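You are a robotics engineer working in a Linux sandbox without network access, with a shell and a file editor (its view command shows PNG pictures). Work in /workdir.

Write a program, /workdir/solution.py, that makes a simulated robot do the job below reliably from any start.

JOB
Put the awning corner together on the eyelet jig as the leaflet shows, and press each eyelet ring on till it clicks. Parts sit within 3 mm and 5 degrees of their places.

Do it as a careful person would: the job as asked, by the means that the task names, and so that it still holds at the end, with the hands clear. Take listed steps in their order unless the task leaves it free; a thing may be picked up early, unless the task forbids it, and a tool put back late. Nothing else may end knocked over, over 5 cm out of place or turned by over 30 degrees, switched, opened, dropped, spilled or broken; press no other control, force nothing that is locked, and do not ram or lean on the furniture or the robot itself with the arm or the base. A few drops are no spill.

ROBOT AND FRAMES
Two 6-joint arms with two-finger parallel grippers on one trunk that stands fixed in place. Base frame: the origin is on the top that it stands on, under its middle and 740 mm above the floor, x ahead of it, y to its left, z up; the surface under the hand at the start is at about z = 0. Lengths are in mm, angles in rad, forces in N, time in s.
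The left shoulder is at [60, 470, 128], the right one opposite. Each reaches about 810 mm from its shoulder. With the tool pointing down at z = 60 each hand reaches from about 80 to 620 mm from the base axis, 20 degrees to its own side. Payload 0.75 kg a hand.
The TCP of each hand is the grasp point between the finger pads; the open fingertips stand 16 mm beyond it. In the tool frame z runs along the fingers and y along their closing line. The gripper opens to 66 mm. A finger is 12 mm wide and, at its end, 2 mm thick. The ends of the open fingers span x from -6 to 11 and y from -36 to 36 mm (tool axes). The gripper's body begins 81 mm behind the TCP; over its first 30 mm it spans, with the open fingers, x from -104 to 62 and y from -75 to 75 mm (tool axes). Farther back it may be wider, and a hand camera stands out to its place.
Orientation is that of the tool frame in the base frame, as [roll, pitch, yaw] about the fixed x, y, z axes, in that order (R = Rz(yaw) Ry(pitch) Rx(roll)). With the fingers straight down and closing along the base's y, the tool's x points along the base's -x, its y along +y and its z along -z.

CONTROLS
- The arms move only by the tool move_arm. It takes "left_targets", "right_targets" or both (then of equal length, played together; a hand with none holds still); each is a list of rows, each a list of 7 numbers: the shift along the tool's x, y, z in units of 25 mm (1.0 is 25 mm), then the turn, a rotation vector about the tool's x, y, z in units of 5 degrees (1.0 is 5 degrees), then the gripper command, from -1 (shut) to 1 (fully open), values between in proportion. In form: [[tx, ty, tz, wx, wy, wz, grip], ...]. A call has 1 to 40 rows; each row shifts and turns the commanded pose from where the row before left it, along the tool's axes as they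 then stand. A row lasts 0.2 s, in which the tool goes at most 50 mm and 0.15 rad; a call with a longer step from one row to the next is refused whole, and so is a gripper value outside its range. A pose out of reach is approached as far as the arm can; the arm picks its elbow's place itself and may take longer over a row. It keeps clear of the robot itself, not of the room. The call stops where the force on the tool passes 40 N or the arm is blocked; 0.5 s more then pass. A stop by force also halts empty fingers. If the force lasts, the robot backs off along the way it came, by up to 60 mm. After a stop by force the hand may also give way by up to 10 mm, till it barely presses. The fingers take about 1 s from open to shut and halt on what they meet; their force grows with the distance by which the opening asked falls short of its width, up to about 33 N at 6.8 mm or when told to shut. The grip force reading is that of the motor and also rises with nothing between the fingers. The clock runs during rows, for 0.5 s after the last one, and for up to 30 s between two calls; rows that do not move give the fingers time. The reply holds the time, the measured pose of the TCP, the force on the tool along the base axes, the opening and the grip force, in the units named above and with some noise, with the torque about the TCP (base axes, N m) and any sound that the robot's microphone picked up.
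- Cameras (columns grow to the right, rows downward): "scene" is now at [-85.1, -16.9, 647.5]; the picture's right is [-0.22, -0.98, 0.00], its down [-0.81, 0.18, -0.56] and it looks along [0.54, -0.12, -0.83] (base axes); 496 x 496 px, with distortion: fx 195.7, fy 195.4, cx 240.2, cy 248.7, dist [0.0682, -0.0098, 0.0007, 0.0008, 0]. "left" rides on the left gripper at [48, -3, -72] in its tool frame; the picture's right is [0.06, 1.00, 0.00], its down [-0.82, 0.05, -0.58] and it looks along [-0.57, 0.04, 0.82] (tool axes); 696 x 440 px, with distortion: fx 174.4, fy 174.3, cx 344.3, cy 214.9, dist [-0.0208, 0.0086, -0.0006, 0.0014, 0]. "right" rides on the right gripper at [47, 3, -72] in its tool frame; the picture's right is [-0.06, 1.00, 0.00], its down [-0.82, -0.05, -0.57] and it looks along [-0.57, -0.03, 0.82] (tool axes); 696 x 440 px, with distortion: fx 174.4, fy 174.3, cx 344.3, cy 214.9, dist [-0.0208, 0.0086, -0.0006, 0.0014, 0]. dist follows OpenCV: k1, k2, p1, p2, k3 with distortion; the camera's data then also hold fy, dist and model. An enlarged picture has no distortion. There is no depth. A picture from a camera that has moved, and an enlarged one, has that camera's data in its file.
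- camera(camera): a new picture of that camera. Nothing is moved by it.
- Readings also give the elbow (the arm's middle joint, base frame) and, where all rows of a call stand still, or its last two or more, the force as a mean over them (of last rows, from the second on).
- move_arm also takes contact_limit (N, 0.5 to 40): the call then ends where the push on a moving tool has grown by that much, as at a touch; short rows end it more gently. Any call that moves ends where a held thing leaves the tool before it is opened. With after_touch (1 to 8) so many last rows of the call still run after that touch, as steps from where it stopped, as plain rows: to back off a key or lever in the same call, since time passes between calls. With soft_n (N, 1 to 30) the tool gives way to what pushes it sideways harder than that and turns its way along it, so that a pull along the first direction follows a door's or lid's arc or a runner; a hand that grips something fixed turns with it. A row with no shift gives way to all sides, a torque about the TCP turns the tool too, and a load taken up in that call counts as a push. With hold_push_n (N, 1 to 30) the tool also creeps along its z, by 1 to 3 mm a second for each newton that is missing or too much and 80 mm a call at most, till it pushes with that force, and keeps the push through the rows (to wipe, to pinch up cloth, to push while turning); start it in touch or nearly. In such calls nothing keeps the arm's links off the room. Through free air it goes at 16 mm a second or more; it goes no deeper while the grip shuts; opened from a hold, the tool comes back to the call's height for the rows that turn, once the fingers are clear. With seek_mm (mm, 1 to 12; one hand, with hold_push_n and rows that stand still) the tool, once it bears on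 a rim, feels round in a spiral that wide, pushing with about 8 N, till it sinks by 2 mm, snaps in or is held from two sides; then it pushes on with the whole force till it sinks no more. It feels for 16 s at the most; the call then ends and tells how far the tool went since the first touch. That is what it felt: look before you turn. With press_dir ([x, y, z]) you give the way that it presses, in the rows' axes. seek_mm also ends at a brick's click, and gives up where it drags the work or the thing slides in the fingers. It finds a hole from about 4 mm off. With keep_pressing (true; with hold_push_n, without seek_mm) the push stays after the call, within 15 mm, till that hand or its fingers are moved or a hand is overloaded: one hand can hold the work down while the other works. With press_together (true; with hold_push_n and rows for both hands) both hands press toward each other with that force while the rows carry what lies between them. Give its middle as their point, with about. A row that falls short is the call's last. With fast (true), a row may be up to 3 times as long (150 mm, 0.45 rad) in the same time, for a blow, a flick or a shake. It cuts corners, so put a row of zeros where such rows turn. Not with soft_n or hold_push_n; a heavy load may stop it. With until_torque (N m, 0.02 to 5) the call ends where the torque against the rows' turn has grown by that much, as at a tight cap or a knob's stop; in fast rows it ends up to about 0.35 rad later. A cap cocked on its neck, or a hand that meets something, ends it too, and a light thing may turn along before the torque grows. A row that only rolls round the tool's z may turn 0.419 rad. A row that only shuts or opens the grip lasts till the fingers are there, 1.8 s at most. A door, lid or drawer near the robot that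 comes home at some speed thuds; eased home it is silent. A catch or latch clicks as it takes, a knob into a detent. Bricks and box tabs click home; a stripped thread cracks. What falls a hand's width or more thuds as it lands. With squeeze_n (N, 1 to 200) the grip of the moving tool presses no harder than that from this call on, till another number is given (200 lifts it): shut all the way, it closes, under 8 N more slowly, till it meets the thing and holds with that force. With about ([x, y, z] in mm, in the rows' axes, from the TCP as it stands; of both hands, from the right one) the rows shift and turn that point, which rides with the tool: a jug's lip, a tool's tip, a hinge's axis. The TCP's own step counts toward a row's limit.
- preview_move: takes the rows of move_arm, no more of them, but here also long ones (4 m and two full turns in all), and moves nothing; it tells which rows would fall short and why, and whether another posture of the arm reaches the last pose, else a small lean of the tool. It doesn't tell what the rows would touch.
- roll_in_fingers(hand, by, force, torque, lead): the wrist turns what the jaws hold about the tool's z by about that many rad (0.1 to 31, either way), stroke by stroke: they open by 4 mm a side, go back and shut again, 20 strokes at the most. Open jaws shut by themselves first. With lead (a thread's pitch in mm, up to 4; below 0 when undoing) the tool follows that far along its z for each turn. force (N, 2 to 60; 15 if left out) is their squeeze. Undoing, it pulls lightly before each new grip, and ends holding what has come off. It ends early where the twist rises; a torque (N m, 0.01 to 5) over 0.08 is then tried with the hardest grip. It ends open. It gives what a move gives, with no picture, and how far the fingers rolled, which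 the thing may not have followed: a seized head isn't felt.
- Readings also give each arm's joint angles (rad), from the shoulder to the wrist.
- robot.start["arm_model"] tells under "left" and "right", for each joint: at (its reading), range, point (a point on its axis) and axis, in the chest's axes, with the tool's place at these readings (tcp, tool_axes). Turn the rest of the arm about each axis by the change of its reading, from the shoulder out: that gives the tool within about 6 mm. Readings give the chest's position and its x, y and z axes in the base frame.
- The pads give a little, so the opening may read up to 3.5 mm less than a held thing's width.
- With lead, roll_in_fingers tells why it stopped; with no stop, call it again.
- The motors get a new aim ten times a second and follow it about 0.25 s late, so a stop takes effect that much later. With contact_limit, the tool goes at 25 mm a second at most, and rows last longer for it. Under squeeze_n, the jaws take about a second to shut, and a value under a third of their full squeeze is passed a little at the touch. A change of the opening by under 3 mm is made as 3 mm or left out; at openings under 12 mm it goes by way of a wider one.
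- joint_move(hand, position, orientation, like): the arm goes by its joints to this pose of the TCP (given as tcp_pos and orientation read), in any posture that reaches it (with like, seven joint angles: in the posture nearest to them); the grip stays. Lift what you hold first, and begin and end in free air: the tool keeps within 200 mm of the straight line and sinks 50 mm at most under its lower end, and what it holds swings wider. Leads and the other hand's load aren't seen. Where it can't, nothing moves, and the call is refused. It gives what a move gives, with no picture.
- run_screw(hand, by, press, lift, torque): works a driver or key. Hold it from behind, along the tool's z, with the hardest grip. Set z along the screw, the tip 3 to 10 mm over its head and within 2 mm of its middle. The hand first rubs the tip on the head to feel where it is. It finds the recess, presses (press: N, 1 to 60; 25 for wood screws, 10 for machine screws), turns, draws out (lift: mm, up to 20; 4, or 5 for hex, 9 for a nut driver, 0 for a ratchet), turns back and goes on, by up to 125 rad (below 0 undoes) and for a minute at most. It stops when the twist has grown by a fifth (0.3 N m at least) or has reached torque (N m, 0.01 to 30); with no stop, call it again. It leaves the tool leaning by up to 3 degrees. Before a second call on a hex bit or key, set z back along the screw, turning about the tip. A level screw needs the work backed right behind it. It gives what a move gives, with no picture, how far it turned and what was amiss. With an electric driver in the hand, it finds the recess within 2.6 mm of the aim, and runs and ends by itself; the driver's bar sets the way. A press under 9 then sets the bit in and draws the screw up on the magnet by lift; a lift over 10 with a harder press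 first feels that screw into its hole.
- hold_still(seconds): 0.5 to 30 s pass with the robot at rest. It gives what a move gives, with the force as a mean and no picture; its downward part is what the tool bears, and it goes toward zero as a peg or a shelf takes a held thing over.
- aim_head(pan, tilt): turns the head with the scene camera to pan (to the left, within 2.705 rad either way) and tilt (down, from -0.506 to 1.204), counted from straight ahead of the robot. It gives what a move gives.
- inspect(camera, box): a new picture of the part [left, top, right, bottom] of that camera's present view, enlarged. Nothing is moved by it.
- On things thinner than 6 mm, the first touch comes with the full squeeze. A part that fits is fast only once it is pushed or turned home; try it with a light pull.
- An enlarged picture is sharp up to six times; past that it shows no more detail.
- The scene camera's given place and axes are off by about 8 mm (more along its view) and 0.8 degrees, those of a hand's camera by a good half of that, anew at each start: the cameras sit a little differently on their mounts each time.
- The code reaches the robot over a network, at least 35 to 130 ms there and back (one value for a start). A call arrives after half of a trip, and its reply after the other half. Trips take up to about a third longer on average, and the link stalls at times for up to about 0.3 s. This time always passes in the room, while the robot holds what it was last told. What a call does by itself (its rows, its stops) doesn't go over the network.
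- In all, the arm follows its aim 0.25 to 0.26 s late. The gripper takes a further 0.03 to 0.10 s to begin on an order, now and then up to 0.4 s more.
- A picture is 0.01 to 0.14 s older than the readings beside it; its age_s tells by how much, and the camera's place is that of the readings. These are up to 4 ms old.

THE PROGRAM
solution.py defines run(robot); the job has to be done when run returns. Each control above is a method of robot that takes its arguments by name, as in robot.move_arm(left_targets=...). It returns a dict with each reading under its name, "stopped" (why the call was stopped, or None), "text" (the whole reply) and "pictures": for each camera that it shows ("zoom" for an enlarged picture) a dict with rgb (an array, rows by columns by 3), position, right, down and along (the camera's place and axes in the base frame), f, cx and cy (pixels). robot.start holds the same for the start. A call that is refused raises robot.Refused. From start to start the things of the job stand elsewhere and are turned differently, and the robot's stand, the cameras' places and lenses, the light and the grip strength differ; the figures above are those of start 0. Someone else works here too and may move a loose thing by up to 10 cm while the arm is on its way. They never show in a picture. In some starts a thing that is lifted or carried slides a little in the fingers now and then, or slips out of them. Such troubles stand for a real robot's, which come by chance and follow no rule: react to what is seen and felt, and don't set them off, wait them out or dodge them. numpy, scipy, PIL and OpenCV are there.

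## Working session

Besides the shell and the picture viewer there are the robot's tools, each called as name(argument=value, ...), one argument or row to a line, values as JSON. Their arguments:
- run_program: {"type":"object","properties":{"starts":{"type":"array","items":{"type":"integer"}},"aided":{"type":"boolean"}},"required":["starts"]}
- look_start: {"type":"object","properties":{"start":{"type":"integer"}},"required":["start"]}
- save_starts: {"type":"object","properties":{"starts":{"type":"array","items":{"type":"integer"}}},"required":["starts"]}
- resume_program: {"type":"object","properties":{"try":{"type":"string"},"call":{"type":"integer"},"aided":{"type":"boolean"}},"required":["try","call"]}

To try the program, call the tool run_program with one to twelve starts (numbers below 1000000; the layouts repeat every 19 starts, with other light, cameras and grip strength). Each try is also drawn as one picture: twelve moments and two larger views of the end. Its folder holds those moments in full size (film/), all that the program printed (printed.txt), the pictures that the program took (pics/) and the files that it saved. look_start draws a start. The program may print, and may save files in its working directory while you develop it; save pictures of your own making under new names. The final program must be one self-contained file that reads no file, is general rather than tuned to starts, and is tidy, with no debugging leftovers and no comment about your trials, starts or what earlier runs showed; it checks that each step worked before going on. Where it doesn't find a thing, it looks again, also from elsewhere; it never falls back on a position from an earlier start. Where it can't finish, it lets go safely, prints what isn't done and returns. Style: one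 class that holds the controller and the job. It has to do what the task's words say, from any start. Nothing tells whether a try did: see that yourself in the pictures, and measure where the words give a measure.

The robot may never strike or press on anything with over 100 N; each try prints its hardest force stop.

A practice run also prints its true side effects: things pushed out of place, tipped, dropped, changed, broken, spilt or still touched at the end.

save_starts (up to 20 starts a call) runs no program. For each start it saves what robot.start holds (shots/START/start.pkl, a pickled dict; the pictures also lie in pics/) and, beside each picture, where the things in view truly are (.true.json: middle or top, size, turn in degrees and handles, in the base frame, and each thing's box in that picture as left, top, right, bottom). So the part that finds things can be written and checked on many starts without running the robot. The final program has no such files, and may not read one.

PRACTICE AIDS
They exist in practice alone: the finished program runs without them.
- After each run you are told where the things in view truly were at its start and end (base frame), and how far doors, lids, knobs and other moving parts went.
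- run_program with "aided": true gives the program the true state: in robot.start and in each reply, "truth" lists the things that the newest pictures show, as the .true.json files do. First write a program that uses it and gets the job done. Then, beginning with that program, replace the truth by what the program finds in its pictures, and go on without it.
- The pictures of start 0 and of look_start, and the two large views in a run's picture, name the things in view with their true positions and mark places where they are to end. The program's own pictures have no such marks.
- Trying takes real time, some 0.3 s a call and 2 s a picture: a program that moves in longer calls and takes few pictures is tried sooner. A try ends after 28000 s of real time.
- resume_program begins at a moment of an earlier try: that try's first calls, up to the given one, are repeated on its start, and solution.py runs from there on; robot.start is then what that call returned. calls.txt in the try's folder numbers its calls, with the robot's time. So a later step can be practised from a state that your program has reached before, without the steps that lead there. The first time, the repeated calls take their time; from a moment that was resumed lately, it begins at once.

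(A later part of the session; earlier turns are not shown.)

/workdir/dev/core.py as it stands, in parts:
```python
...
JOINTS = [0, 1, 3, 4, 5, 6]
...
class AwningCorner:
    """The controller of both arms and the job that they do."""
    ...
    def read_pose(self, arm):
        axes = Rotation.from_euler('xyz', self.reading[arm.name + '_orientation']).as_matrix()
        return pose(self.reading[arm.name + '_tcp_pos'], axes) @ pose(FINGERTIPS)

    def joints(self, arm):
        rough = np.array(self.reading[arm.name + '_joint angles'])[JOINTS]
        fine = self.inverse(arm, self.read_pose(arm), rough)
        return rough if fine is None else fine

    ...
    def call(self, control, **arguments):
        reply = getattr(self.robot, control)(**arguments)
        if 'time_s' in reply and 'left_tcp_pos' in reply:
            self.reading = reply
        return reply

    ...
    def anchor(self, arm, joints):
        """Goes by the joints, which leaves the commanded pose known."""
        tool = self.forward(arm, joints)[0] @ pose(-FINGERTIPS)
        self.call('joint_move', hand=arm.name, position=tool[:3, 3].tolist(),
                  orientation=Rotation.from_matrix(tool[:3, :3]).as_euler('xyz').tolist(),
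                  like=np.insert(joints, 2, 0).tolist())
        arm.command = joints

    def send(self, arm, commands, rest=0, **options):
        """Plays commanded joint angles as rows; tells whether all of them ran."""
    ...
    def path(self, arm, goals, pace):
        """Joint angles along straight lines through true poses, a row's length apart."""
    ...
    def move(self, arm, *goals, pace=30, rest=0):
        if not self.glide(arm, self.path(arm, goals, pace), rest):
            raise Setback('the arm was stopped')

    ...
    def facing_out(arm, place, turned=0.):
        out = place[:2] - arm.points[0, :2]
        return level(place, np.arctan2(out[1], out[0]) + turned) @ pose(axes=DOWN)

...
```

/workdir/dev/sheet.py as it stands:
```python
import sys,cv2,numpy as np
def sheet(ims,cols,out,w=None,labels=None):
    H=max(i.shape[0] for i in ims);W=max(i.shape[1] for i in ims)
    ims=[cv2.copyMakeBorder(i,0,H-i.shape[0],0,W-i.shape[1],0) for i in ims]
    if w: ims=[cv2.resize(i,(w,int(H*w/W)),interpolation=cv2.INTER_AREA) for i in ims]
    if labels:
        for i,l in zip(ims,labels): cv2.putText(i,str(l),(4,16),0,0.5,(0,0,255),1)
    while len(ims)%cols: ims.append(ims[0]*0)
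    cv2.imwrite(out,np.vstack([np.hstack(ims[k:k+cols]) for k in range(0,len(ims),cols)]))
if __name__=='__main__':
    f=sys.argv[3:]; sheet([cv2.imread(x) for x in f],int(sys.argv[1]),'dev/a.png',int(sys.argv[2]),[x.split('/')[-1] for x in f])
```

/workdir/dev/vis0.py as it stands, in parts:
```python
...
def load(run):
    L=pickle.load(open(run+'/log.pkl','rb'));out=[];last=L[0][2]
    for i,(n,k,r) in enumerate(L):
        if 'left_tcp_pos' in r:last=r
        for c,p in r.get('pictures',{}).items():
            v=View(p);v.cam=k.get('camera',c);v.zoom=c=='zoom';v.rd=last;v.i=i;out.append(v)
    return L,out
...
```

run_program(
  starts=[3],
)

```text
start 3: the program ran to its end; ended at 185 s after 143 calls; force stops 0; side effects: none; picture: runs/012_start3/film.png
truly, at the start (base frame, mm): canvas corner patch middle [372.0, 265.0, 16.0], turned -90.0 degrees; leather wear strip middle [412.0, -350.0, 16.0], turned -82.0 degrees; eyelet barrel middle [207.0, 223.0, 9.0], turned 93.0 degrees; eyelet barrel middle [177.0, 2.0, 9.0], turned -39.0 degrees; eyelet barrel middle [222.0, 95.0, 9.0], turned 86.0 degrees; eyelet ring middle [160.0, -165.0, 4.0], turned -50.0 degrees; eyelet ring middle [150.0, -258.0, 4.0], turned 118.0 degrees; eyelet ring middle [273.0, -239.0, 4.0], turned -57.0 degrees; batten rest middle [373.0, 263.0, 7.0], turned -90.0 degrees; leaflet middle [577.0, -22.0, 133.0], turned -92.0 degrees; batten rest middle [413.0, -351.0, 7.0], turned -82.0 degrees
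truly, at the end (base frame, mm): canvas corner patch middle [371.0, 258.0, 16.0], turned -87.0 degrees; leather wear strip middle [412.0, -350.0, 16.0], turned -82.0 degrees; eyelet barrel middle [372.0, 5.0, 39.0], turned 94.0 degrees; eyelet barrel middle [262.0, -105.0, 39.0], turned -41.0 degrees; eyelet barrel middle [262.0, 5.0, 39.0], turned 86.0 degrees; eyelet ring middle [160.0, -165.0, 4.0], turned -50.0 degrees; eyelet ring middle [150.0, -258.0, 4.0], turned 118.0 degrees; eyelet ring middle [273.0, -239.0, 4.0], turned -57.0 degrees; batten rest middle [373.0, 263.0, 7.0], turned -90.0 degrees; batten rest middle [413.0, -351.0, 7.0], turned -82.0 degrees; leaflet middle [577.0, -22.0, 133.0], turned -92.0 degrees
Traceback (most recent call last):
  File "solution.py", line 1148, in run
    j.run()
    ~~~~~^^
  File "solution.py", line 1066, in run
    self.place_sheet('canvas')
    ~~~~~~~~~~~~~~~~^^^^^^^^^^
  File "solution.py", line 1043, in place_sheet
    self.travel(arm, over, over[2, 3], pace=22)
    ~~~~~~~~~~~^^^^^^^^^^^^^^^^^^^^^^^^^^^^^^^^
  File "solution.py", line 374, in travel
    self.move(arm, *(kept or [goal]), pace=pace, rest=2)
    ~~~~~~~~~^^^^^^^^^^^^^^^^^^^^^^^^^^^^^^^^^^^^^^^^^^^
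  File "solution.py", line 347, in move
    raise Setback('the arm was stopped')
<run_path>.Setback: the arm was stopped

placed {'barrel': 3, 'canvas': 0, 'leather': 0, 'ring': 0} cpu 12
```

```bash
cd /workdir; wc -l dev/core.py; cut -c1-230 runs/012_start3/trace.txt | head -120
```

```text
1078 dev/core.py
[8 t8.1] SURVEY [247.67   0.99] namespace(foot=np.float64(460.0), low=np.int64(-246), high=np.int64(186)) [('canvas', [306.0, 313.0], 0.86), ('leather', [326.0, -308.0], 0.79), ('ring', [253.0, -242.0], 0.98), ('ring', [130.0, -26
[10 t13.2]  fit1 calibrate_camera share 1.00 n 72 at [305.67  -2.49 161.71] tilt [-0.51  0.84] yaw 179.62 d [0.24 0.8  0.52]
[10 t13.2]   mount [ 0.23 -0.81  2.51] [ 0.11  0.14 -0.21]
[11 t13.2]  fit2 sight_jig share 1.00 n 378 at [267.54  13.01   0.68] tilt [-1.08 -1.26] yaw -3.39 d [ 0.88 -0.7   0.68]
[11 t13.2]   learn  res [0.03 0.   0.02] [ 0.02  0.01 -0.02] dq [ 0.5  0.1  0.   1.6 -0.8  2.8] jig [256.34   0.77]
[13 t16.9]  fit3 sight_jig share 0.97 n 293 at [255.44   1.24   0.3 ] tilt [ 0.44 -0.09] yaw -1.28 d [-0.9   0.47  0.3 ]
[13 t16.9]   learn  res [-0.08  0.04  0.03] [ 0.01  0.09 -0.02] dq [ 0.5  0.3 -0.3  1.6 -1.   2.8] jig [257.01  -0.38]
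[15 t21.4]  fit4 sight_jig share 0.97 n 267 at [256.97  -0.09  -0.43] tilt [-0.18 -0.12] yaw -1.28 d [-0.04  0.3  -0.43]
[15 t21.4]   learn  res [ 0.02  0.05 -0.19] [ 0.05 -0.05 -0.01] dq [ 0.5  0.3 -0.3  1.6 -1.   3. ] jig [256.62  -1.18]
[18 t28.9]  fit5 calibrate_camera share 1.00 n 72 at [316.31 -97.05 161.3 ] tilt [-0.78 -1.22] yaw -179.8 d [-0.23 -0.36 -1.21]
[18 t28.9]   mount [1.2  3.15 2.76] [-0.37  0.09 -0.27]
[19 t28.9]  fit6 sight_jig share 1.00 n 316 at [280.98  -9.1  -10.5 ] tilt [-2.96  4.46] yaw -1.41 d [  1.69   1.67 -10.5 ]
[19 t28.9]   learn  res [0.02 0.09 0.03] [-0.16 -0.01 -0.  ] dq [-1.5 -1.5  2.1  4.7 -2.  -2.7] jig [265.57   3.97]
[21 t32.5]  fit7 sight_jig share 0.94 n 297 at [265.55   2.89   0.45] tilt [0.28 0.25] yaw -0.49 d [-0.    1.07  0.45]
[21 t32.5]   learn  res [ 0.05 -0.16  0.26] [-0.07  0.07  0.05] dq [-1.6 -1.4  1.9  4.9 -2.2 -2.8] jig [267.36   5.1 ]
[23 t37.2]  fit8 sight_jig share 1.00 n 282 at [267.14   5.43  -0.16] tilt [-0.46 -0.05] yaw -0.56 d [-0.22  0.34 -0.16]
[23 t37.2]   learn  res [-0.07 -0.    0.04] [-0.   -0.15  0.03] dq [-1.9 -1.3  1.8  5.1 -2.2 -3.1] jig [267.75   5.18]
[26 t41.1] SURVEY [267.75   5.18] namespace(foot=np.float64(478.0), low=np.int64(-242), high=np.int64(190)) [('canvas', [326.0, 317.0], 0.85), ('leather', [346.0, -307.0], 0.78), ('ring', [273.0, -240.0], 0.99), ('ring', [150.0, -
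[26 t41.1] TAKE barrel left [228.42  94.72   0.  ] yaw -66 lean [0. 0.]
[28 t46.0]  fit9 sight_part share 0.76 n 107 at [227.35  93.08  -0.69] tilt [ 0.14 -0.16] yaw 0.0 d [-1.07  0.61  6.51]
[28 t46.0]   learn  res [ 0.    0.   -0.14] [ 0.1  -0.12  0.  ] dq [-1.   0.4 -0.6  1.6 -0.9  2.1] jig [268.68   4.54]
[30 t47.6]  fit10 sight_part share 0.94 n 131 at [228.59  91.31  -0.15] tilt [0.01 0.14] yaw -0.1 d [0.06 0.08 1.59]
[30 t47.6]   learn  res [ 0.   0.  -0.1] [0.01 0.1  0.  ] dq [-1.   0.5 -0.7  1.6 -0.8  2.1] jig [268.79   4.55]
[36 t53.4]   settle 5 from [-0.04 -1.5  -2.86] to [ 0.6  -0.35  0.26] [ 0.15  0.38 -0.09] sag [ -1. -22. -10.   1.  -6.  -4.]
[43 t60.0]   settle 6 from [-1.06  2.62 -4.8 ] to [ 0.15 -0.99  0.59] [ 0.03 -0.36 -0.15] sag [  2. -17.  -9.  -5.   0.   3.]
[45 t62.6]   hold 25.2 17.9
[46 t63.7]   hold 25.2 18.2
[46 t63.7]   took left at [228.48  94.44  23.39] tilt [-0.38  0.52] F [-0.8, 0.6, -2.4] gap 25.2 18.2
[47 t66.3]   hold 25.2 18.1
[48 t66.3]  fit11 sight_held share 0.94 n 78 at [282.42 -25.79  57.97] tilt [-0.5  -0.28] yaw -0.11 d [-0.6   0.62  1.12]
[48 t66.3]   held [-2.31  0.22  4.56] change [ 0.41 -0.37 -0.37] [ 0.01  0.1  -0.  ]
[48 t66.3]  fit12 sight_post share 0.81 n 50 at [269.12   3.56  39.41] tilt [-0.03  0.03] yaw -0.59 d [ 0.33 -0.19  0.21]
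[55 t73.3]   settle 6 from [-1.53  0.45 -0.51] to [ 1.1  -0.39 -0.53] [-0.15 -0.25 -0.45] sag [ -1. -17. -14.  -1.   1.  -5.]
[56 t75.3] LOWER short 1.09 of 11.200000000000003 side [-0.48 -0.96] left at [267.49   4.62  33.86] tilt [-0.13 -0.11] F [-0.7, -0.3, 10.0] gap 25.2 17.7
[59 t78.7] TAKE barrel left [216.32 223.74   0.  ] yaw -58 lean [0. 0.]
[61 t82.1]  fit13 sight_part share 0.71 n 100 at [214.13 218.44   0.92] tilt [-0.1   0.12] yaw 0.0 d [0.06 1.44 0.92]
[61 t82.1]   learn  res [0.   0.   0.23] [-0.09  0.11  0.  ] dq [-0.9  0.2 -0.3  1.6 -1.   2.2] jig [268.2    4.95]
[63 t83.6]  fit14 sight_part share 0.91 n 127 at [213.65 219.93   0.19] tilt [-0.15  0.21] yaw 0.06 d [-0.69  0.2   1.56]
[63 t83.6]   learn  res [0.   0.   0.12] [-0.11  0.17  0.  ] dq [-0.9  0.2 -0.3  1.6 -1.   2.2] jig [268.09   5.14]
[66 t86.4]   settle 2 from [ 0.53  1.54 -2.3 ] to [ 0.68 -0.19 -0.68] [-0.33  0.14  0.08] sag [ -2. -17. -14.   1.  -2.   1.]
[73 t93.1]   settle 6 from [-2.16  1.6  -3.97] to [-1.58  0.39 -1.25] [ 0.42  0.45 -0.  ] sag [  1.  -5. -11.   0.   1.   5.]
[75 t96.0]   hold 25.2 18.2
[76 t97.1]   hold 25.2 18.1
[76 t97.1]   took left at [214.57 221.1   25.33] tilt [ 0.38 -0.21] F [0.0, 0.7, -2.5] gap 25.2 18.1
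[77 t101.4]   hold 25.2 18.3
[78 t101.4]  fit15 sight_held share 0.87 n 75 at [385.69  -6.6   55.58] tilt [ 1.05 -1.15] yaw 2.26 d [0.04 0.26 1.63]
[78 t101.4]   held [1.14 0.18 6.1 ] change [0.03 0.29 0.13] [0.23 0.09 0.  ]
[78 t101.4]  fit16 sight_post share 0.68 n 28 at [377.97   6.19  39.8 ] tilt [ 0.01 -0.03] yaw -0.52 d [-0.13 -0.35  0.6 ]
[85 t108.4]   settle 6 from [-0.76  1.09  0.81] to [-1.28  3.16 -3.14] [1.04 0.26 0.06] sag [  0. -19.  -7.  -1.   7.  -3.]
[86 t110.6] LOWER short 0.13 of 11.200000000000003 side [ 0.02 -1.57] left at [378.49   3.58  34.84] tilt [ 0.06 -0.7 ] F [0.0, 1.3, 6.9] gap 25.2 18.3
[89 t113.8] TAKE barrel right [182.05   4.     0.  ] yaw 60 lean [0. 0.]
[92 t122.2]  fit17 sight_part share 0.79 n 111 at [184.56   2.42  -1.94] tilt [ 0.22 -0.45] yaw 0.0 d [-1.99 -1.58  5.26]
[92 t122.2]   learn  res [ 0.    0.   -1.02] [ 0.14 -0.37  0.  ] dq [-1.6 -1.9  2.7  5.  -2.4 -2.8] jig [264.99   3.37]
[94 t123.7]  fit18 sight_part share 0.95 n 133 at [181.79  -0.2   -0.07] tilt [-0.16 -0.25] yaw 0.02 d [-0.35 -0.19 -0.65]
[94 t123.7]   learn  res [ 0.    0.   -0.05] [-0.12 -0.19  0.  ] dq [-1.6 -1.9  2.7  5.  -2.3 -2.8] jig [264.74   3.2 ]
[99 t128.6]   settle 4 from [ 0.87 -1.02 -1.71] to [-0.07 -0.23  0.89] [ 0.18  0.66 -0.02] sag [  2. -18. -13.   0.   5.   2.]
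[106 t135.3]   settle 6 from [ 0.92 -1.   -3.89] to [-1.47 -0.74 -2.04] [ 0.05 -0.14 -0.  ] sag [  1. -20.  -6.  -0.  -7.   0.]
[108 t137.8]   hold 24.6 17.7
[109 t138.9]   hold 24.6 18.0
[109 t138.9]   took right at [183.5   -0.08  25.51] tilt [-0.09  0.16] F [-1.0, 0.8, -1.8] gap 24.6 18.0
[110 t141.5]   hold 24.6 18.1
[111 t141.5]  fit19 sight_held share 0.85 n 73 at [280.97 -79.83  60.56] tilt [-0.47  0.22] yaw 1.36 d [-0.36 -0.44  1.71]
[111 t141.5]   held [ 1.39 -0.28  6.69] change [0.65 0.57 0.21] [-0.3   0.09 -0.  ]
[111 t141.5]  fit20 sight_post share 0.82 n 50 at [ 263.68 -107.64   39.79] tilt [-0.02 -0.02] yaw -0.5 d [-0.1  -0.05  0.59]
[118 t148.8]   settle 6 from [ 0.48 -0.35 -2.26] to [ 0.08  0.05 -1.52] [0.22 0.29 0.02] sag [  1. -15. -10.  -1.  -6.   2.]
[119 t151.0] LOWER short 1.09 of 11.200000000000003 side [0.03 0.66] right at [ 264.16 -105.63   36.37] tilt [0.67 0.2 ] F [-1.4, -3.7, 8.3] gap 24.6 17.4
[125 t162.6]  fit21 sight_jig share 0.79 n 322 at [264.84   2.98   0.98] tilt [ 0.04 -0.13] yaw -0.67 d [ 0.1  -0.22 -0.22]
[125 t162.6]   learn  res [ 0.01 -0.05  0.66] [ 0.05  0.04 -0.12] dq [-0.5  0.3 -0.3  1.6 -1.   2.7] jig [264.98   2.8 ]
[125 t162.6] TAKE canvas left [326.44 317.45  14.  ] yaw -90 lean [0. 0.]
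[127 t166.4]  fit22 sight_part share 0.82 n 138 at [322.35 316.96  13.58] tilt [-0.09  0.12] yaw -0.49 d [-1.84 -0.54 -0.42]
[127 t166.4]   learn  res [ 0.    0.   -0.31] [-0.08  0.1   0.  ] dq [-0.5  0.3 -0.4  1.6 -1.   2.7] jig [265.03   2.75]
[129 t168.5]  fit23 sight_part share 0.77 n 129 at [322.93 316.61  13.42] tilt [-0.06  0.12] yaw -0.53 d [-0.81 -0.26 -0.27]
[129 t168.5]   learn  res [ 0.    0.   -0.47] [-0.05  0.09  0.  ] dq [-0.5  0.3 -0.4  1.6 -1.   2.7] jig [265.07   2.72]
[130 t169.6]   settle 0 from [ 0.27  0.57 -2.01] to [ 0.27  0.57 -2.01] [0.16 0.02 0.04] sag [ -0.  -9. -13.   0.  -1.  -1.]
[137 t176.3]   settle 6 from [-1.53 -0.04 -2.03] to [ 0.62 -1.55  1.2 ] [-0.47 -0.27 -0.43] sag [  1. -16. -10.   4.   1.  -9.]
[139 t179.0]   hold 55.6 9.7
[140 t180.2]   hold 55.6 9.5
[140 t180.2]   took left at [323.15 271.32  32.41] tilt [-0.36  0.53] F [-0.5, -0.7, -1.4] gap 55.6 9.5
[141 t182.5]    TEXT move_arm ['stopped in row 6 (left hand): the held thing left the tool; the commanded pose is now the measured one'] stopped in row 6 (left hand): the held thing left the tool; the commanded pose is now the mea
[143 t185.2] Traceback (most recent call last):
  File "solution.py", line 1148, in run
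    j.run()
    ~~~~~^^
  File "solution.py", line 1066, in run
    self.place_sheet('canvas')
    ~~~~~~~~~~~~~~~~^^^^^^^^^^
  File "solution.py", line 1043, in place_sheet
    self.travel(arm, over, over[2, 3], pace=22)
    ~~~~~~~~~~~^^^^^^^^^^^^^^^^^^^^^^^^^^^^^^^^
  File "solution.py", line 374, in travel
    self.move(arm, *(kept or [goal]), pace=pace, rest=2)
    ~~~~~~~~~^^^^^^^^^^^^^^^^^^^^^^^^^^^^^^^^^^^^^^^^^^^
  File "solution.py", line 347, in move
    raise Setback('the arm was stopped')
<run_path>.Setback: the arm was stopped
```

```bash
cd /workdir; python3 dev/sheet.py 4 480 runs/012_start3/fit00[1-4].jpg runs/012_start3/fit009.jpg runs/012_start3/fit01[0-2].jpg runs/012_start3/fit02*.jpg
```

```text
(no output)
```

View /workdir/dev/a.png

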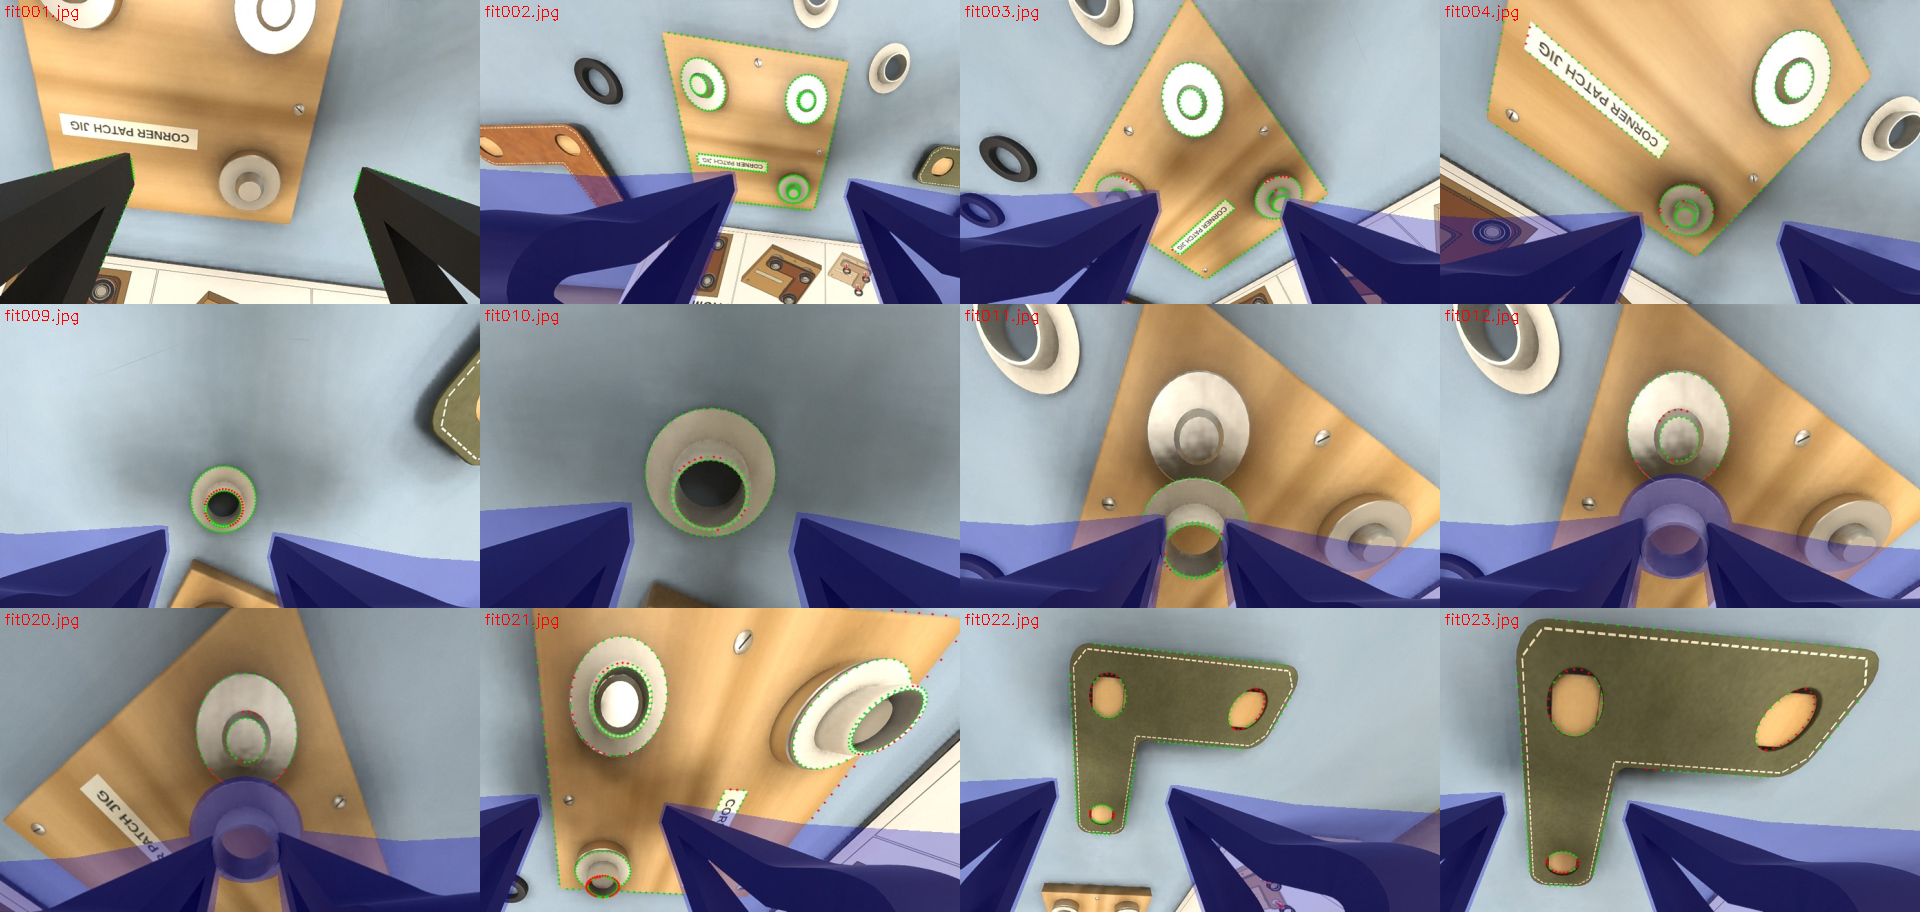

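```bash
cd /workdir; cat > dev/an3.py <<'E'
import sys,pickle;sys.path.insert(0,'dev')
from core import *
np.set_printoptions(precision=1,suppress=True,linewidth=220,formatter={'float':lambda x:f'{x:6.1f}'})
run=sys.argv[1];a,b=int(sys.argv[2]),int(sys.argv[3])
log,fits,st=pickle.load(open(run+'/log.pkl','rb'));st['pictures']=pickle.load(open('shots/0/start.pkl','rb'))['pictures']
J=AwningCorner(Record(start=st));pq={};pc={}
for n,ctl,k,r,cm in log:
    if ctl!='move_arm':continue
    i=0 if 'left_targets' in k else 1;arm=J.arms[i];J.reading=r;q=J.joints(arm);c=cm[i]
    if i in pq and a<=n<=b: print(n,i,len(k[arm.name+'_targets']),'dc',np.clip((c-pc[i])*1e3,-99,99),'dq',np.clip((q-pq[i])*1e3,-99,99),'c-q',(c-q)*1e3)
    pq[i]=q;pc[i]=c
E
python3 dev/an3.py runs/012_start3 30 86; tail -4 runs/012_start3/calls.txt | cut -c1-300;python3 dev/sheet.py 3 600 runs/012_start3/film/{09,10,11}*.png
```

```text
31 0 2 dc [  14.7   14.8   22.4   -8.8  -32.2    3.8] dq [   3.8    9.3   27.8   -6.5  -32.5   -3.5] c-q [   6.8   -6.2    3.0   -2.2   -6.3    4.1]
32 0 2 dc [   0.0    0.0    0.0    9.4   -6.3    6.7] dq [   2.3    1.2    3.7    3.8   -9.6    7.6] c-q [   4.5   -7.4   -0.7    3.4   -3.0    3.2]
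33 0 2 dc [   0.0    0.0    0.0  -11.6   -3.6    1.3] dq [   0.3    2.8   -1.7   -3.6    2.8    3.0] c-q [   4.2  -10.2    0.9   -4.5   -9.4    1.5]
34 0 2 dc [   0.0    0.0    0.0   -2.5   -4.9  -11.1] dq [  -0.1   -0.3    2.0    0.2   -8.9   -8.0] c-q [   4.3   -9.8   -1.1   -7.2   -5.4   -1.7]
35 0 2 dc [   0.0    0.0    0.0   -2.6    5.2   16.7] dq [  -0.0   -0.4    1.9   -8.1   -0.6   11.1] c-q [   4.3   -9.5   -3.0   -1.7    0.4    3.9]
36 0 2 dc [   0.0    0.0    0.0   11.6   -7.7  -14.5] dq [   0.9    1.2   -1.2    5.7    2.2   -2.0] c-q [   3.4  -10.6   -1.8    4.2   -9.5   -8.5]
37 0 2 dc [ -13.4   26.6    6.5    5.9  -28.0   -8.3] dq [  -2.2   22.2    2.6    3.4  -31.8   -4.3] c-q [  -7.8   -6.3    2.1    6.7   -5.7  -12.6]
38 0 2 dc [  -1.3    7.9    6.0    2.5   -1.8   -4.1] dq [  -3.6    8.1    4.0    8.8   -2.9   -9.2] c-q [  -5.6   -6.5    4.1    0.4   -4.7   -7.4]
39 0 2 dc [   0.0    0.0    0.0   -7.1   10.5    1.6] dq [  -1.7   -0.4    6.8   -8.0    5.1   -0.5] c-q [  -3.9   -6.2   -2.7    1.3    0.7   -5.3]
40 0 2 dc [  14.9    0.1  -20.8    7.7  -10.1   13.5] dq [   8.6    0.6   -6.5    6.9   -7.8    3.0] c-q [   2.5   -6.6  -17.1    2.1   -1.7    5.2]
41 0 2 dc [ -15.6  -13.7   17.6  -11.2    9.7    2.7] dq [  -7.1    0.5    3.3   -4.1    7.1    4.0] c-q [  -6.0  -20.9   -2.7   -5.0    1.0    3.9]
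42 0 2 dc [  13.5   -8.3  -17.7   -1.1   -9.4  -11.3] dq [   4.2   -1.6   -6.2   -5.2   -5.4    0.1] c-q [   3.3  -27.6  -14.2   -0.9   -3.0   -7.5]
43 0 2 dc [ -12.7   16.8   20.5   10.1    8.1   -1.4] dq [  -5.5    0.3    7.4   11.2    1.7   -6.5] c-q [  -3.9  -11.1   -1.1   -2.0    3.4   -2.3]
44 0 1 dc [   0.0    0.0    0.0    0.0    0.0    0.0] dq [   0.3    0.5    0.0   -2.6    3.4    1.6] c-q [  -4.2  -11.6   -1.1    0.6    0.0   -4.0]
45 0 2 dc [   0.0    0.0    0.0    0.0    0.0    0.0] dq [   0.0    0.0    0.0    0.0    0.0    0.0] c-q [  -4.2  -11.6   -1.1    0.6    0.0   -4.0]
46 0 3 dc [   0.3  -50.2  -38.3   -5.9   59.9   11.8] dq [  -0.5  -33.9  -20.1   -2.1   58.9   -0.3] c-q [  -3.5  -28.0  -19.2   -3.3    1.0    8.2]
47 0 10 dc [  12.4   99.0  -99.0   -8.3   99.0    7.3] dq [   4.7   99.0  -99.0  -10.1   99.0   11.0] c-q [   4.3   -9.4  -18.2   -1.4   -3.3    4.4]
49 0 3 dc [ -13.3  -99.0   99.0   12.7  -99.0  -14.1] dq [  -4.7  -99.0   99.0    6.8  -99.0   -1.7] c-q [  -4.3  -34.7   -3.1    4.5   -2.1   -8.0]
50 0 2 dc [   0.0    0.0    0.0    5.8   10.8   -6.3] dq [  -2.3   -3.9    6.8   11.9    2.5  -14.2] c-q [  -2.0  -30.9   -9.9   -1.6    6.3   -0.1]
51 0 2 dc [   0.0    0.0    0.0   -3.4  -11.3   14.0] dq [  -0.4   -2.7    2.7   -4.6   -9.1   10.8] c-q [  -1.6  -28.1  -12.6   -0.5    4.1    3.1]
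52 0 2 dc [  15.7   27.7  -22.0  -13.4   13.1    0.9] dq [   9.4    6.2  -14.1  -11.6   15.5    3.8] c-q [   4.8   -6.7  -20.4   -2.3    1.6    0.2]
53 0 2 dc [ -15.2  -15.4   24.1   10.2  -14.4  -12.9] dq [  -4.3    0.9   -1.1    5.3   -5.8   -7.4] c-q [  -6.1  -23.0    4.8    2.6   -7.0   -5.2]
54 0 2 dc [   1.5   -7.2    9.2   -7.1   -2.6   14.5] dq [  -2.0   -1.9   21.5   -3.5  -13.6    2.2] c-q [  -2.7  -28.2   -7.4   -1.1    4.0    7.1]
55 0 2 dc [   9.6   13.6  -28.2    8.3   17.0    2.4] dq [   2.5    0.4  -13.8    5.3   16.8    9.8] c-q [   4.5  -14.9  -21.9    1.9    4.1   -0.3]
56 0 7 dc [  -0.0   27.1   44.7    0.1  -53.2   -6.1] dq [   0.0   15.9   20.7   -0.0  -41.6   -1.2] c-q [   4.4   -3.7    2.2    2.1   -7.4   -5.2]
57 0 1 dc [   0.0    0.0    0.0    0.0    0.0    0.0] dq [   9.2    2.7    4.2    4.1   -5.8   -0.9] c-q [  -4.7   -6.4   -2.1   -2.0   -1.7   -4.3]
58 0 1 dc [   0.0    0.0    0.0    0.0    0.0    0.0] dq [   0.0    0.0   -0.0   -0.0    0.0    0.0] c-q [  -4.7   -6.4   -2.1   -2.0   -1.7   -4.3]
59 0 5 dc [  -0.0  -52.6  -75.6   -2.4   92.4    5.2] dq [  -0.7  -26.0  -58.7    0.2   88.6    0.0] c-q [  -4.0  -33.0  -19.0   -4.5    2.1    0.9]
60 0 12 dc [ -99.0  -99.0   99.0   -5.7  -99.0  -19.3] dq [ -99.0  -99.0   99.0  -11.2  -99.0  -11.9] c-q [  -5.5   -2.1   -0.7    1.0   -4.8   -6.5]
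62 0 4 dc [  27.8   98.0   60.9    5.7  -99.0   27.3] dq [  13.9   97.7   65.1    5.5  -99.0   14.0] c-q [   8.4   -1.8   -4.9    1.1   -3.6    6.8]
64 0 1 dc [   1.2   24.7   11.9   -2.6  -40.2    1.4] dq [   6.8   24.9   10.3   -2.7  -42.2    9.1] c-q [   2.8   -2.0   -3.3    1.2   -1.6   -0.9]
65 0 2 dc [   0.0    0.0    0.0  -13.5   10.8    4.1] dq [   0.5   -0.2    4.0  -14.5    4.8    2.4] c-q [   2.3   -1.8   -7.3    2.2    4.4    0.8]
66 0 2 dc [   0.0    0.0    0.0   12.1  -13.4    2.8] dq [  -0.7    3.8   -1.6   10.3   -3.9   -2.0] c-q [   3.0   -5.6   -5.7    4.0   -5.1    5.6]
67 0 2 dc [ -16.4   32.2   18.1    6.9  -53.9  -18.6] dq [  -9.7   30.5   11.6    8.6  -51.9   -7.3] c-q [  -3.7   -3.8    0.8    2.3   -7.1   -5.7]
68 0 2 dc [  15.3    6.8    8.9   -7.7   -9.4   -1.4] dq [   7.8    4.0   16.0   -7.2  -20.2   -3.1] c-q [   3.9   -1.1   -6.3    1.8    3.8   -4.0]
69 0 2 dc [   0.0    0.0    0.0   -0.9   -1.3   19.5] dq [  -0.7    0.0    0.4    4.1   -0.3   -1.4] c-q [   4.6   -1.1   -6.7   -3.2    2.7   16.9]
70 0 2 dc [ -13.8    2.8  -23.1    7.5   17.2    3.1] dq [  -6.9    4.0  -14.7    4.0   23.0   12.1] c-q [  -2.3   -2.3  -15.1    0.3   -3.1    7.9]
71 0 2 dc [  15.1  -23.2   23.2   -8.6  -17.8  -19.0] dq [   6.3   -8.3   10.5   -6.3  -19.6  -13.2] c-q [   6.5  -17.2   -2.4   -1.9   -1.4    2.1]
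72 0 2 dc [ -13.2   29.1  -19.3    9.8   13.7   14.2] dq [  -2.6   12.3   -4.8    8.5   14.9    5.5] c-q [  -4.1   -0.3  -16.9   -0.6   -2.6   10.7]
73 0 2 dc [   6.7  -27.2   17.5  -10.7  -13.2  -11.3] dq [  -1.3  -11.4    4.1   -8.5  -14.0   -0.5] c-q [   4.0  -16.1   -3.4   -2.8   -1.8   -0.1]
74 0 1 dc [   0.0    0.0    0.0    0.0    0.0    0.0] dq [   1.1   -0.9    1.2   -2.7   -0.4    1.0] c-q [   2.8  -15.2   -4.7   -0.1   -1.4   -1.0]
75 0 2 dc [   0.0    0.0    0.0    0.0    0.0    0.0] dq [   0.0    0.0    0.0    0.0    0.0    0.0] c-q [   2.8  -15.2   -4.7   -0.1   -1.4   -1.0]
76 0 3 dc [  -0.0  -48.7  -40.6   -0.2   79.2    1.5] dq [  -1.2  -46.2  -23.5    1.4   73.6   -1.6] c-q [   4.0  -17.8  -21.8   -1.7    4.2    2.0]
77 0 18 dc [ -52.7   99.0  -99.0    8.3   99.0   -8.7] dq [ -44.6   99.0  -99.0    3.5   99.0   -5.3] c-q [  -4.1   -2.0  -31.3    3.2    5.5   -1.4]
79 0 3 dc [  -1.6  -99.0   99.0   -1.0  -99.0   -5.6] dq [  -2.3  -99.0   99.0    1.6  -99.0   -0.1] c-q [  -3.4  -40.7    5.2    0.5   -9.7   -6.9]
80 0 2 dc [   0.0    0.0    0.0    1.0   12.2   -6.2] dq [  -0.6   -3.6    9.6    1.5    3.0   -4.6] c-q [  -2.8  -37.1   -4.4    0.1   -0.5   -8.4]
81 0 2 dc [  11.7  -12.5   18.1   -6.1  -26.0   -0.9] dq [   2.6   -7.8   12.6   -2.3  -23.0   -7.9] c-q [   6.3  -41.8    1.2   -3.7   -3.4   -1.5]
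82 0 2 dc [ -12.4   -4.7    5.6   -0.9    9.0   17.0] dq [  -1.1   -7.4    8.1   -4.0    3.4   11.0] c-q [  -5.0  -39.1   -1.4   -0.5    2.2    4.5]
83 0 2 dc [   0.0    0.0    0.0    8.4   -8.1  -13.7] dq [  -0.6   -1.3    1.3    7.1   -1.7    1.2] c-q [  -4.4  -37.8   -2.7    0.8   -4.2  -10.4]
84 0 2 dc [   5.3   26.0  -19.8   -9.9    7.3   -5.2] dq [   0.1   -0.4   -3.7  -12.1    3.5   -4.6] c-q [   0.8  -11.4  -18.8    2.9   -0.3  -11.0]
85 0 2 dc [   3.3    4.4   -0.1   14.1   -8.2   -0.6] dq [  -1.0    0.7   -3.7   14.7  -12.5   -3.1] c-q [   5.1   -7.7  -15.3    2.3    4.0   -8.4]
86 0 8 dc [   0.0    7.9   69.1    0.1  -60.9   -0.7] dq [   0.4    3.5   52.5   -0.4  -49.1   -1.8] c-q [   4.7   -3.3    1.2    2.8   -7.9   -7.3]
140 180.2 s move_arm
141 182.5 s move_arm
142 184.4 s move_arm
143 185.2 s joint_move
```

```bash
cd /workdir; cat > dev/an4.py <<'E'
import sys,pickle;sys.path.insert(0,'dev')
from core import *
np.set_printoptions(precision=1,suppress=True,linewidth=220,formatter={'float':lambda x:f'{x:6.1f}'})
run=sys.argv[1];a,b=int(sys.argv[2]),int(sys.argv[3])
log,fits,st=pickle.load(open(run+'/log.pkl','rb'));st['pictures']=pickle.load(open('shots/0/start.pkl','rb'))['pictures']
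J=AwningCorner(Record(start=st));p=None
for n,ctl,k,r,cm in log:
    if ctl!='move_arm':continue
    arm=J.arms[0];J.reading=r;q=J.joints(arm);c=cm[0];raw=np.array(r['left_joint angles'])[JOINTS];P=J.read_pose(arm)
    el=np.array(r['left_elbow'])
    if p and a<=n<=b: print(n,'dc',np.clip((c-p[0])*1e3,-99,99),'draw',np.clip((raw-p[1])*1e3,-99,99),'q-raw',(q-raw)*1e3,'dP',P[:3,3]-p[2][:3,3],'el',el-p[3], r['right_tcp_pos'],r['right_joint angles'][:4])
    p=(c,raw,P,el)
E
python3 dev/an4.py runs/012_start3 30 56
```

```text
31 dc [  14.7   14.8   22.4   -8.8  -32.2    3.8] draw [   5.0   11.0   26.0   -9.0  -33.0    0.0] q-raw [  -0.0   -1.1    1.5    1.1   -1.3   -1.1] dP [  -1.9    3.5  -11.1] el [   0.0   -2.8   -1.0] [251.3, -484.0, 266.7] [0.021, -0.543, 0.0, 1.946]
32 dc [   0.0    0.0    0.0    9.4   -6.3    6.7] draw [   2.0    0.0    4.0    5.0   -9.0    7.0] q-raw [   0.3    0.2    1.2   -0.1   -1.9   -0.5] dP [  -1.3   -1.2   -1.5] el [   0.0   -0.1   -0.9] [251.3, -484.0, 266.8] [0.021, -0.543, 0.0, 1.946]
33 dc [   0.0    0.0    0.0  -11.6   -3.6    1.3] draw [   1.0    2.0    2.0   -3.0    0.0    2.0] q-raw [  -0.4    0.9   -2.4   -0.8    0.9    0.5] dP [   0.4    0.5   -0.7] el [   0.0   -1.0   -0.1] [250.7, -483.9, 267.0] [0.021, -0.543, 0.0, 1.946]
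34 dc [   0.0    0.0    0.0   -2.5   -4.9  -11.1] draw [   0.0    0.0    1.0   -2.0   -9.0   -6.0] q-raw [  -0.5    0.6   -1.4    1.4    1.0   -1.5] dP [   0.5   -1.1   -0.4] el [   0.0    0.0    0.0] [250.8, -483.9, 267.1] [0.021, -0.543, 0.0, 1.944]
35 dc [   0.0    0.0    0.0   -2.6    5.2   16.7] draw [   0.0    0.0    0.0   -5.0    2.0    9.0] q-raw [  -0.5    0.2    0.5   -1.7   -1.6    0.6] dP [   1.2    1.1   -0.3] el [   0.0    0.0    0.0] [250.8, -483.9, 267.2] [0.019, -0.543, 0.0, 1.944]
36 dc [   0.0    0.0    0.0   11.6   -7.7  -14.5] draw [   0.0    1.0    0.0    5.0    2.0   -2.0] q-raw [   0.4    0.4   -0.7   -1.0   -1.4    0.6] dP [  -1.4   -0.4   -0.2] el [   0.0    0.0    0.0] [250.8, -483.9, 267.3] [0.019, -0.543, 0.0, 1.944]
37 dc [ -13.4   26.6    6.5    5.9  -28.0   -8.3] draw [  -3.0   23.0    2.0    3.0  -33.0   -7.0] q-raw [   1.2   -0.4   -0.1   -0.6   -0.2    3.3] dP [   1.5   -3.0   -9.9] el [   2.9   -4.9   -4.1] [250.9, -484.0, 267.4] [0.019, -0.543, 0.0, 1.944]
38 dc [  -1.3    7.9    6.0    2.5   -1.8   -4.1] draw [  -2.0    7.0    5.0    9.0   -4.0   -5.0] q-raw [  -0.4    0.8   -1.1   -0.8    0.9   -0.9] dP [  -0.9    1.7   -4.4] el [   1.1   -2.2   -0.9] [250.9, -484.0, 267.5] [0.019, -0.543, 0.0, 1.944]
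39 dc [   0.0    0.0    0.0   -7.1   10.5    1.6] draw [  -3.0    0.0    5.0   -9.0    7.0   -2.0] q-raw [   0.9    0.4    0.8    0.3   -0.9    0.6] dP [   0.5    4.2   -1.5] el [   0.0    0.0    0.0] [251.1, -484.2, 267.6] [0.019, -0.543, 0.0, 1.944]
40 dc [  14.9    0.1  -20.8    7.7  -10.1   13.5] draw [   8.0    0.0   -7.0    7.0   -7.0    4.0] q-raw [   1.5    1.0    1.3    0.2   -1.7   -0.4] dP [  -2.8   -5.6    1.3] el [  -1.2    0.1    0.0] [251.1, -484.2, 267.7] [0.019, -0.543, 0.0, 1.943]
41 dc [ -15.6  -13.7   17.6  -11.2    9.7    2.7] draw [  -7.0    0.0    6.0   -3.0    7.0    3.0] q-raw [   1.3    1.6   -1.4   -1.0   -1.7    0.5] dP [   2.3    4.1   -1.0] el [   1.0    0.0    0.1] [251.1, -484.2, 267.8] [0.019, -0.543, 0.0, 1.943]
42 dc [  13.5   -8.3  -17.7   -1.1   -9.4  -11.3] draw [   6.0    0.0   -9.0   -5.0   -5.0    0.0] q-raw [  -0.5   -0.0    1.4   -1.1   -2.1    0.6] dP [   0.8   -3.8    2.2] el [  -1.0    0.0    0.1] [251.2, -484.2, 267.8] [0.019, -0.543, 0.0, 1.943]
43 dc [ -12.7   16.8   20.5   10.1    8.1   -1.4] draw [  -6.0    0.0    9.0   10.0    2.0   -5.0] q-raw [   0.1    0.3   -0.2    0.1   -2.4   -0.9] dP [  -1.1    3.1   -2.0] el [   1.2    1.1   -0.2] [251.2, -484.2, 267.9] [0.019, -0.543, 0.0, 1.943]
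44 dc [   0.0    0.0    0.0    0.0    0.0    0.0] draw [   0.0    0.0    0.0   -2.0    2.0    0.0] q-raw [   0.4    0.8   -0.1   -0.5   -1.1    0.8] dP [   0.0    0.9   -0.2] el [   0.0    0.0    0.0] [251.2, -484.2, 268.0] [0.019, -0.543, 0.0, 1.943]
45 dc [   0.0    0.0    0.0    0.0    0.0    0.0] draw [   0.0    0.0    0.0    0.0    0.0    0.0] q-raw [   0.4    0.8   -0.1   -0.5   -1.1    0.8] dP [   0.0    0.0    0.0] el [   0.0    0.0    0.0] [251.2, -484.2, 268.1] [0.019, -0.543, 0.0, 1.943]
46 dc [   0.3  -50.2  -38.3   -5.9   59.9   11.8] draw [   0.0  -33.0  -19.0   -1.0   59.0    0.0] q-raw [  -0.1   -0.1   -1.3   -1.5   -1.2    0.4] dP [   0.1    1.5   19.2] el [  -3.2    7.9    6.1] [251.2, -484.2, 268.1] [0.019, -0.545, 0.0, 1.943]
47 dc [  12.4   99.0  -99.0   -8.3   99.0    7.3] draw [   6.0   99.0  -99.0  -13.0   99.0   12.0] q-raw [  -1.4   -0.6    1.5    1.3   -1.7   -0.6] dP [  52.1 -119.9   39.9] el [  35.2  -83.8  -82.1] [251.2, -484.2, 268.3] [0.019, -0.545, 0.0, 1.941]
49 dc [ -13.3  -99.0   99.0   12.7  -99.0  -14.1] draw [  -6.0  -99.0   99.0    7.0  -99.0   -3.0] q-raw [  -0.1    0.4   -2.5    1.1    1.5    0.7] dP [ -11.7   29.5  -14.9] el [ -10.1   23.8   31.2] [251.2, -484.2, 268.3] [0.019, -0.545, 0.0, 1.941]
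50 dc [   0.0    0.0    0.0    5.8   10.8   -6.3] draw [  -3.0   -4.0    3.0   13.0    5.0  -14.0] q-raw [   0.6    0.5    1.3   -0.0   -1.0    0.6] dP [  -2.1    1.5    0.0] el [   1.2    1.1   -0.1] [251.2, -484.2, 268.4] [0.019, -0.545, 0.0, 1.941]
51 dc [   0.0    0.0    0.0   -3.4  -11.3   14.0] draw [   0.0   -2.0    2.0   -4.0   -8.0   12.0] q-raw [   0.2   -0.2    1.9   -0.6   -2.0   -0.7] dP [   1.6   -0.8    0.6] el [  -1.3    1.0    1.0] [251.2, -484.2, 268.4] [0.019, -0.545, 0.0, 1.941]
52 dc [  15.7   27.7  -22.0  -13.4   13.1    0.9] draw [   9.0    6.0  -12.0  -12.0   14.0    2.0] q-raw [   0.5   -0.0   -0.2   -0.2   -0.6    1.1] dP [  -2.0   -1.2    1.0] el [  -0.8   -2.0   -1.1] [251.2, -484.2, 268.4] [0.019, -0.545, 0.0, 1.941]
53 dc [ -15.2  -15.4   24.1   10.2  -14.4  -12.9] draw [  -4.0    0.0    1.0    5.0   -7.0   -7.0] q-raw [   0.2    0.9   -2.2    0.1    0.7    0.7] dP [   1.6   -0.9   -0.2] el [   0.8   -0.1    0.2] [251.2, -484.2, 268.5] [0.019, -0.545, 0.0, 1.941]
54 dc [   1.5   -7.2    9.2   -7.1   -2.6   14.5] draw [  -2.0    0.0   18.0   -3.0  -13.0    3.0] q-raw [   0.2   -1.0    1.2   -0.3    0.0   -0.1] dP [   0.3    3.6   -5.2] el [   0.0    0.0    0.0] [251.3, -484.2, 268.5] [0.019, -0.545, 0.0, 1.941]
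55 dc [   9.6   13.6  -28.2    8.3   17.0    2.4] draw [   2.0    0.0  -12.0    5.0   18.0    9.0] q-raw [   0.7   -0.7   -0.6    0.0   -1.1    0.7] dP [  -2.0   -1.3    3.8] el [   0.0    0.0    0.0] [251.3, -484.2, 268.5] [0.019, -0.545, 0.0, 1.941]
56 dc [  -0.0   27.1   44.7    0.1  -53.2   -6.1] draw [   2.0   15.0   21.0    0.0  -44.0    0.0] q-raw [  -1.3    0.2   -0.9   -0.0    1.3   -0.5] dP [   0.5   -1.4  -14.1] el [   1.2   -3.1   -4.1] [251.3, -484.2, 268.6] [0.019, -0.545, 0.0, 1.941]
```

```bash
cd /workdir; cat > dev/x1.py <<'E'


def run(robot):
    import pickle
    j = AwningCorner(robot); out = []
    rng = np.random.default_rng(0)
    for arm, p in zip(j.arms, ([300, 20, 110], [280, -230, 110])):
        j.anchor(arm, j.joints(arm) + arm.sag)
    for arm, p in zip(j.arms[::-1], ([280, -260, 110], [300, 20, 110])):
        j.move(arm, j.facing_out(arm, np.array(p, float)), rest=8)
        c0 = arm.command.copy()
        out.append((arm.name, j.reading['time_s'], arm.command.copy(), j.joints(arm), 0))
        for k in range(30):
            c = c0 + rng.uniform(-1, 1, 6) * np.array([14, 25, 20, 10, 10, 14]) / 1000
            t = j.reading['time_s']
            j.send(arm, [c])
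            out.append((arm.name, j.reading['time_s'], c, j.joints(arm), 1))
            for s in (.5, .5, 1.):
                j.call('hold_still', seconds=s)
                out.append((arm.name, j.reading['time_s'], c, j.joints(arm), 0))
    pickle.dump(out, open('log.pkl', 'wb'))
E
cat dev/core.py dev/x1.py > solution.py
```

```text
(no output)
```

run_program(
  starts=[3,5],
)

```text
start 3: the program ran to its end; ended at 273 s after 244 calls; force stops 0; side effects: none; picture: runs/013_start3/film.png
truly, at the start (base frame, mm): canvas corner patch middle [372.0, 265.0, 16.0], turned -90.0 degrees; leather wear strip middle [412.0, -350.0, 16.0], turned -82.0 degrees; eyelet barrel middle [207.0, 223.0, 9.0], turned 93.0 degrees; eyelet barrel middle [177.0, 2.0, 9.0], turned -39.0 degrees; eyelet barrel middle [222.0, 95.0, 9.0], turned 86.0 degrees; eyelet ring middle [160.0, -165.0, 4.0], turned -50.0 degrees; eyelet ring middle [150.0, -258.0, 4.0], turned 118.0 degrees; eyelet ring middle [273.0, -239.0, 4.0], turned -57.0 degrees; batten rest middle [373.0, 263.0, 7.0], turned -90.0 degrees; leaflet middle [577.0, -22.0, 133.0], turned -92.0 degrees; batten rest middle [413.0, -351.0, 7.0], turned -82.0 degrees
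truly, at the end (base frame, mm): canvas corner patch middle [372.0, 265.0, 16.0], turned -90.0 degrees; leather wear strip middle [412.0, -350.0, 16.0], turned -82.0 degrees; eyelet barrel middle [207.0, 223.0, 9.0], turned 93.0 degrees; eyelet barrel middle [177.0, 2.0, 9.0], turned -39.0 degrees; eyelet barrel middle [222.0, 95.0, 9.0], turned 86.0 degrees; eyelet ring middle [160.0, -165.0, 4.0], turned -50.0 degrees; eyelet ring middle [150.0, -258.0, 4.0], turned 118.0 degrees; eyelet ring middle [273.0, -239.0, 4.0], turned -57.0 degrees; batten rest middle [413.0, -351.0, 7.0], turned -82.0 degrees; leaflet middle [577.0, -22.0, 133.0], turned -92.0 degrees; batten rest middle [373.0, 263.0, 7.0], turned -90.0 degrees

start 5: the program ran to its end; ended at 279 s after 244 calls; force stops 0; side effects: none; picture: runs/013_start5/film.png
truly, at the start (base frame, mm): canvas corner patch middle [312.0, 208.0, 16.0], turned -78.0 degrees; leather wear strip middle [334.0, -445.0, 16.0], turned -79.0 degrees; eyelet barrel middle [154.0, 56.0, 9.0], turned 40.0 degrees; eyelet barrel middle [133.0, -83.0, 9.0], turned -105.0 degrees; eyelet barrel middle [406.0, -14.0, 9.0], turned -104.0 degrees; eyelet ring middle [266.0, -269.0, 4.0], turned -170.0 degrees; eyelet ring middle [103.0, -266.0, 4.0], turned -156.0 degrees; eyelet ring middle [353.0, -264.0, 4.0], turned 140.0 degrees; batten rest middle [314.0, 207.0, 7.0], turned -78.0 degrees; leaflet middle [568.0, -120.0, 133.0], turned -89.0 degrees; batten rest middle [336.0, -447.0, 7.0], turned -79.0 degrees
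truly, at the end (base frame, mm): canvas corner patch middle [312.0, 208.0, 16.0], turned -78.0 degrees; leather wear strip middle [334.0, -445.0, 16.0], turned -79.0 degrees; eyelet barrel middle [154.0, 56.0, 9.0], turned 40.0 degrees; eyelet barrel middle [133.0, -83.0, 9.0], turned -105.0 degrees; eyelet barrel middle [406.0, -14.0, 9.0], turned -104.0 degrees; eyelet ring middle [266.0, -269.0, 4.0], turned -170.0 degrees; eyelet ring middle [103.0, -266.0, 4.0], turned -156.0 degrees; eyelet ring middle [353.0, -264.0, 4.0], turned 140.0 degrees; batten rest middle [336.0, -447.0, 7.0], turned -79.0 degrees; batten rest middle [314.0, 207.0, 7.0], turned -78.0 degrees; leaflet middle [568.0, -120.0, 133.0], turned -89.0 degrees
```

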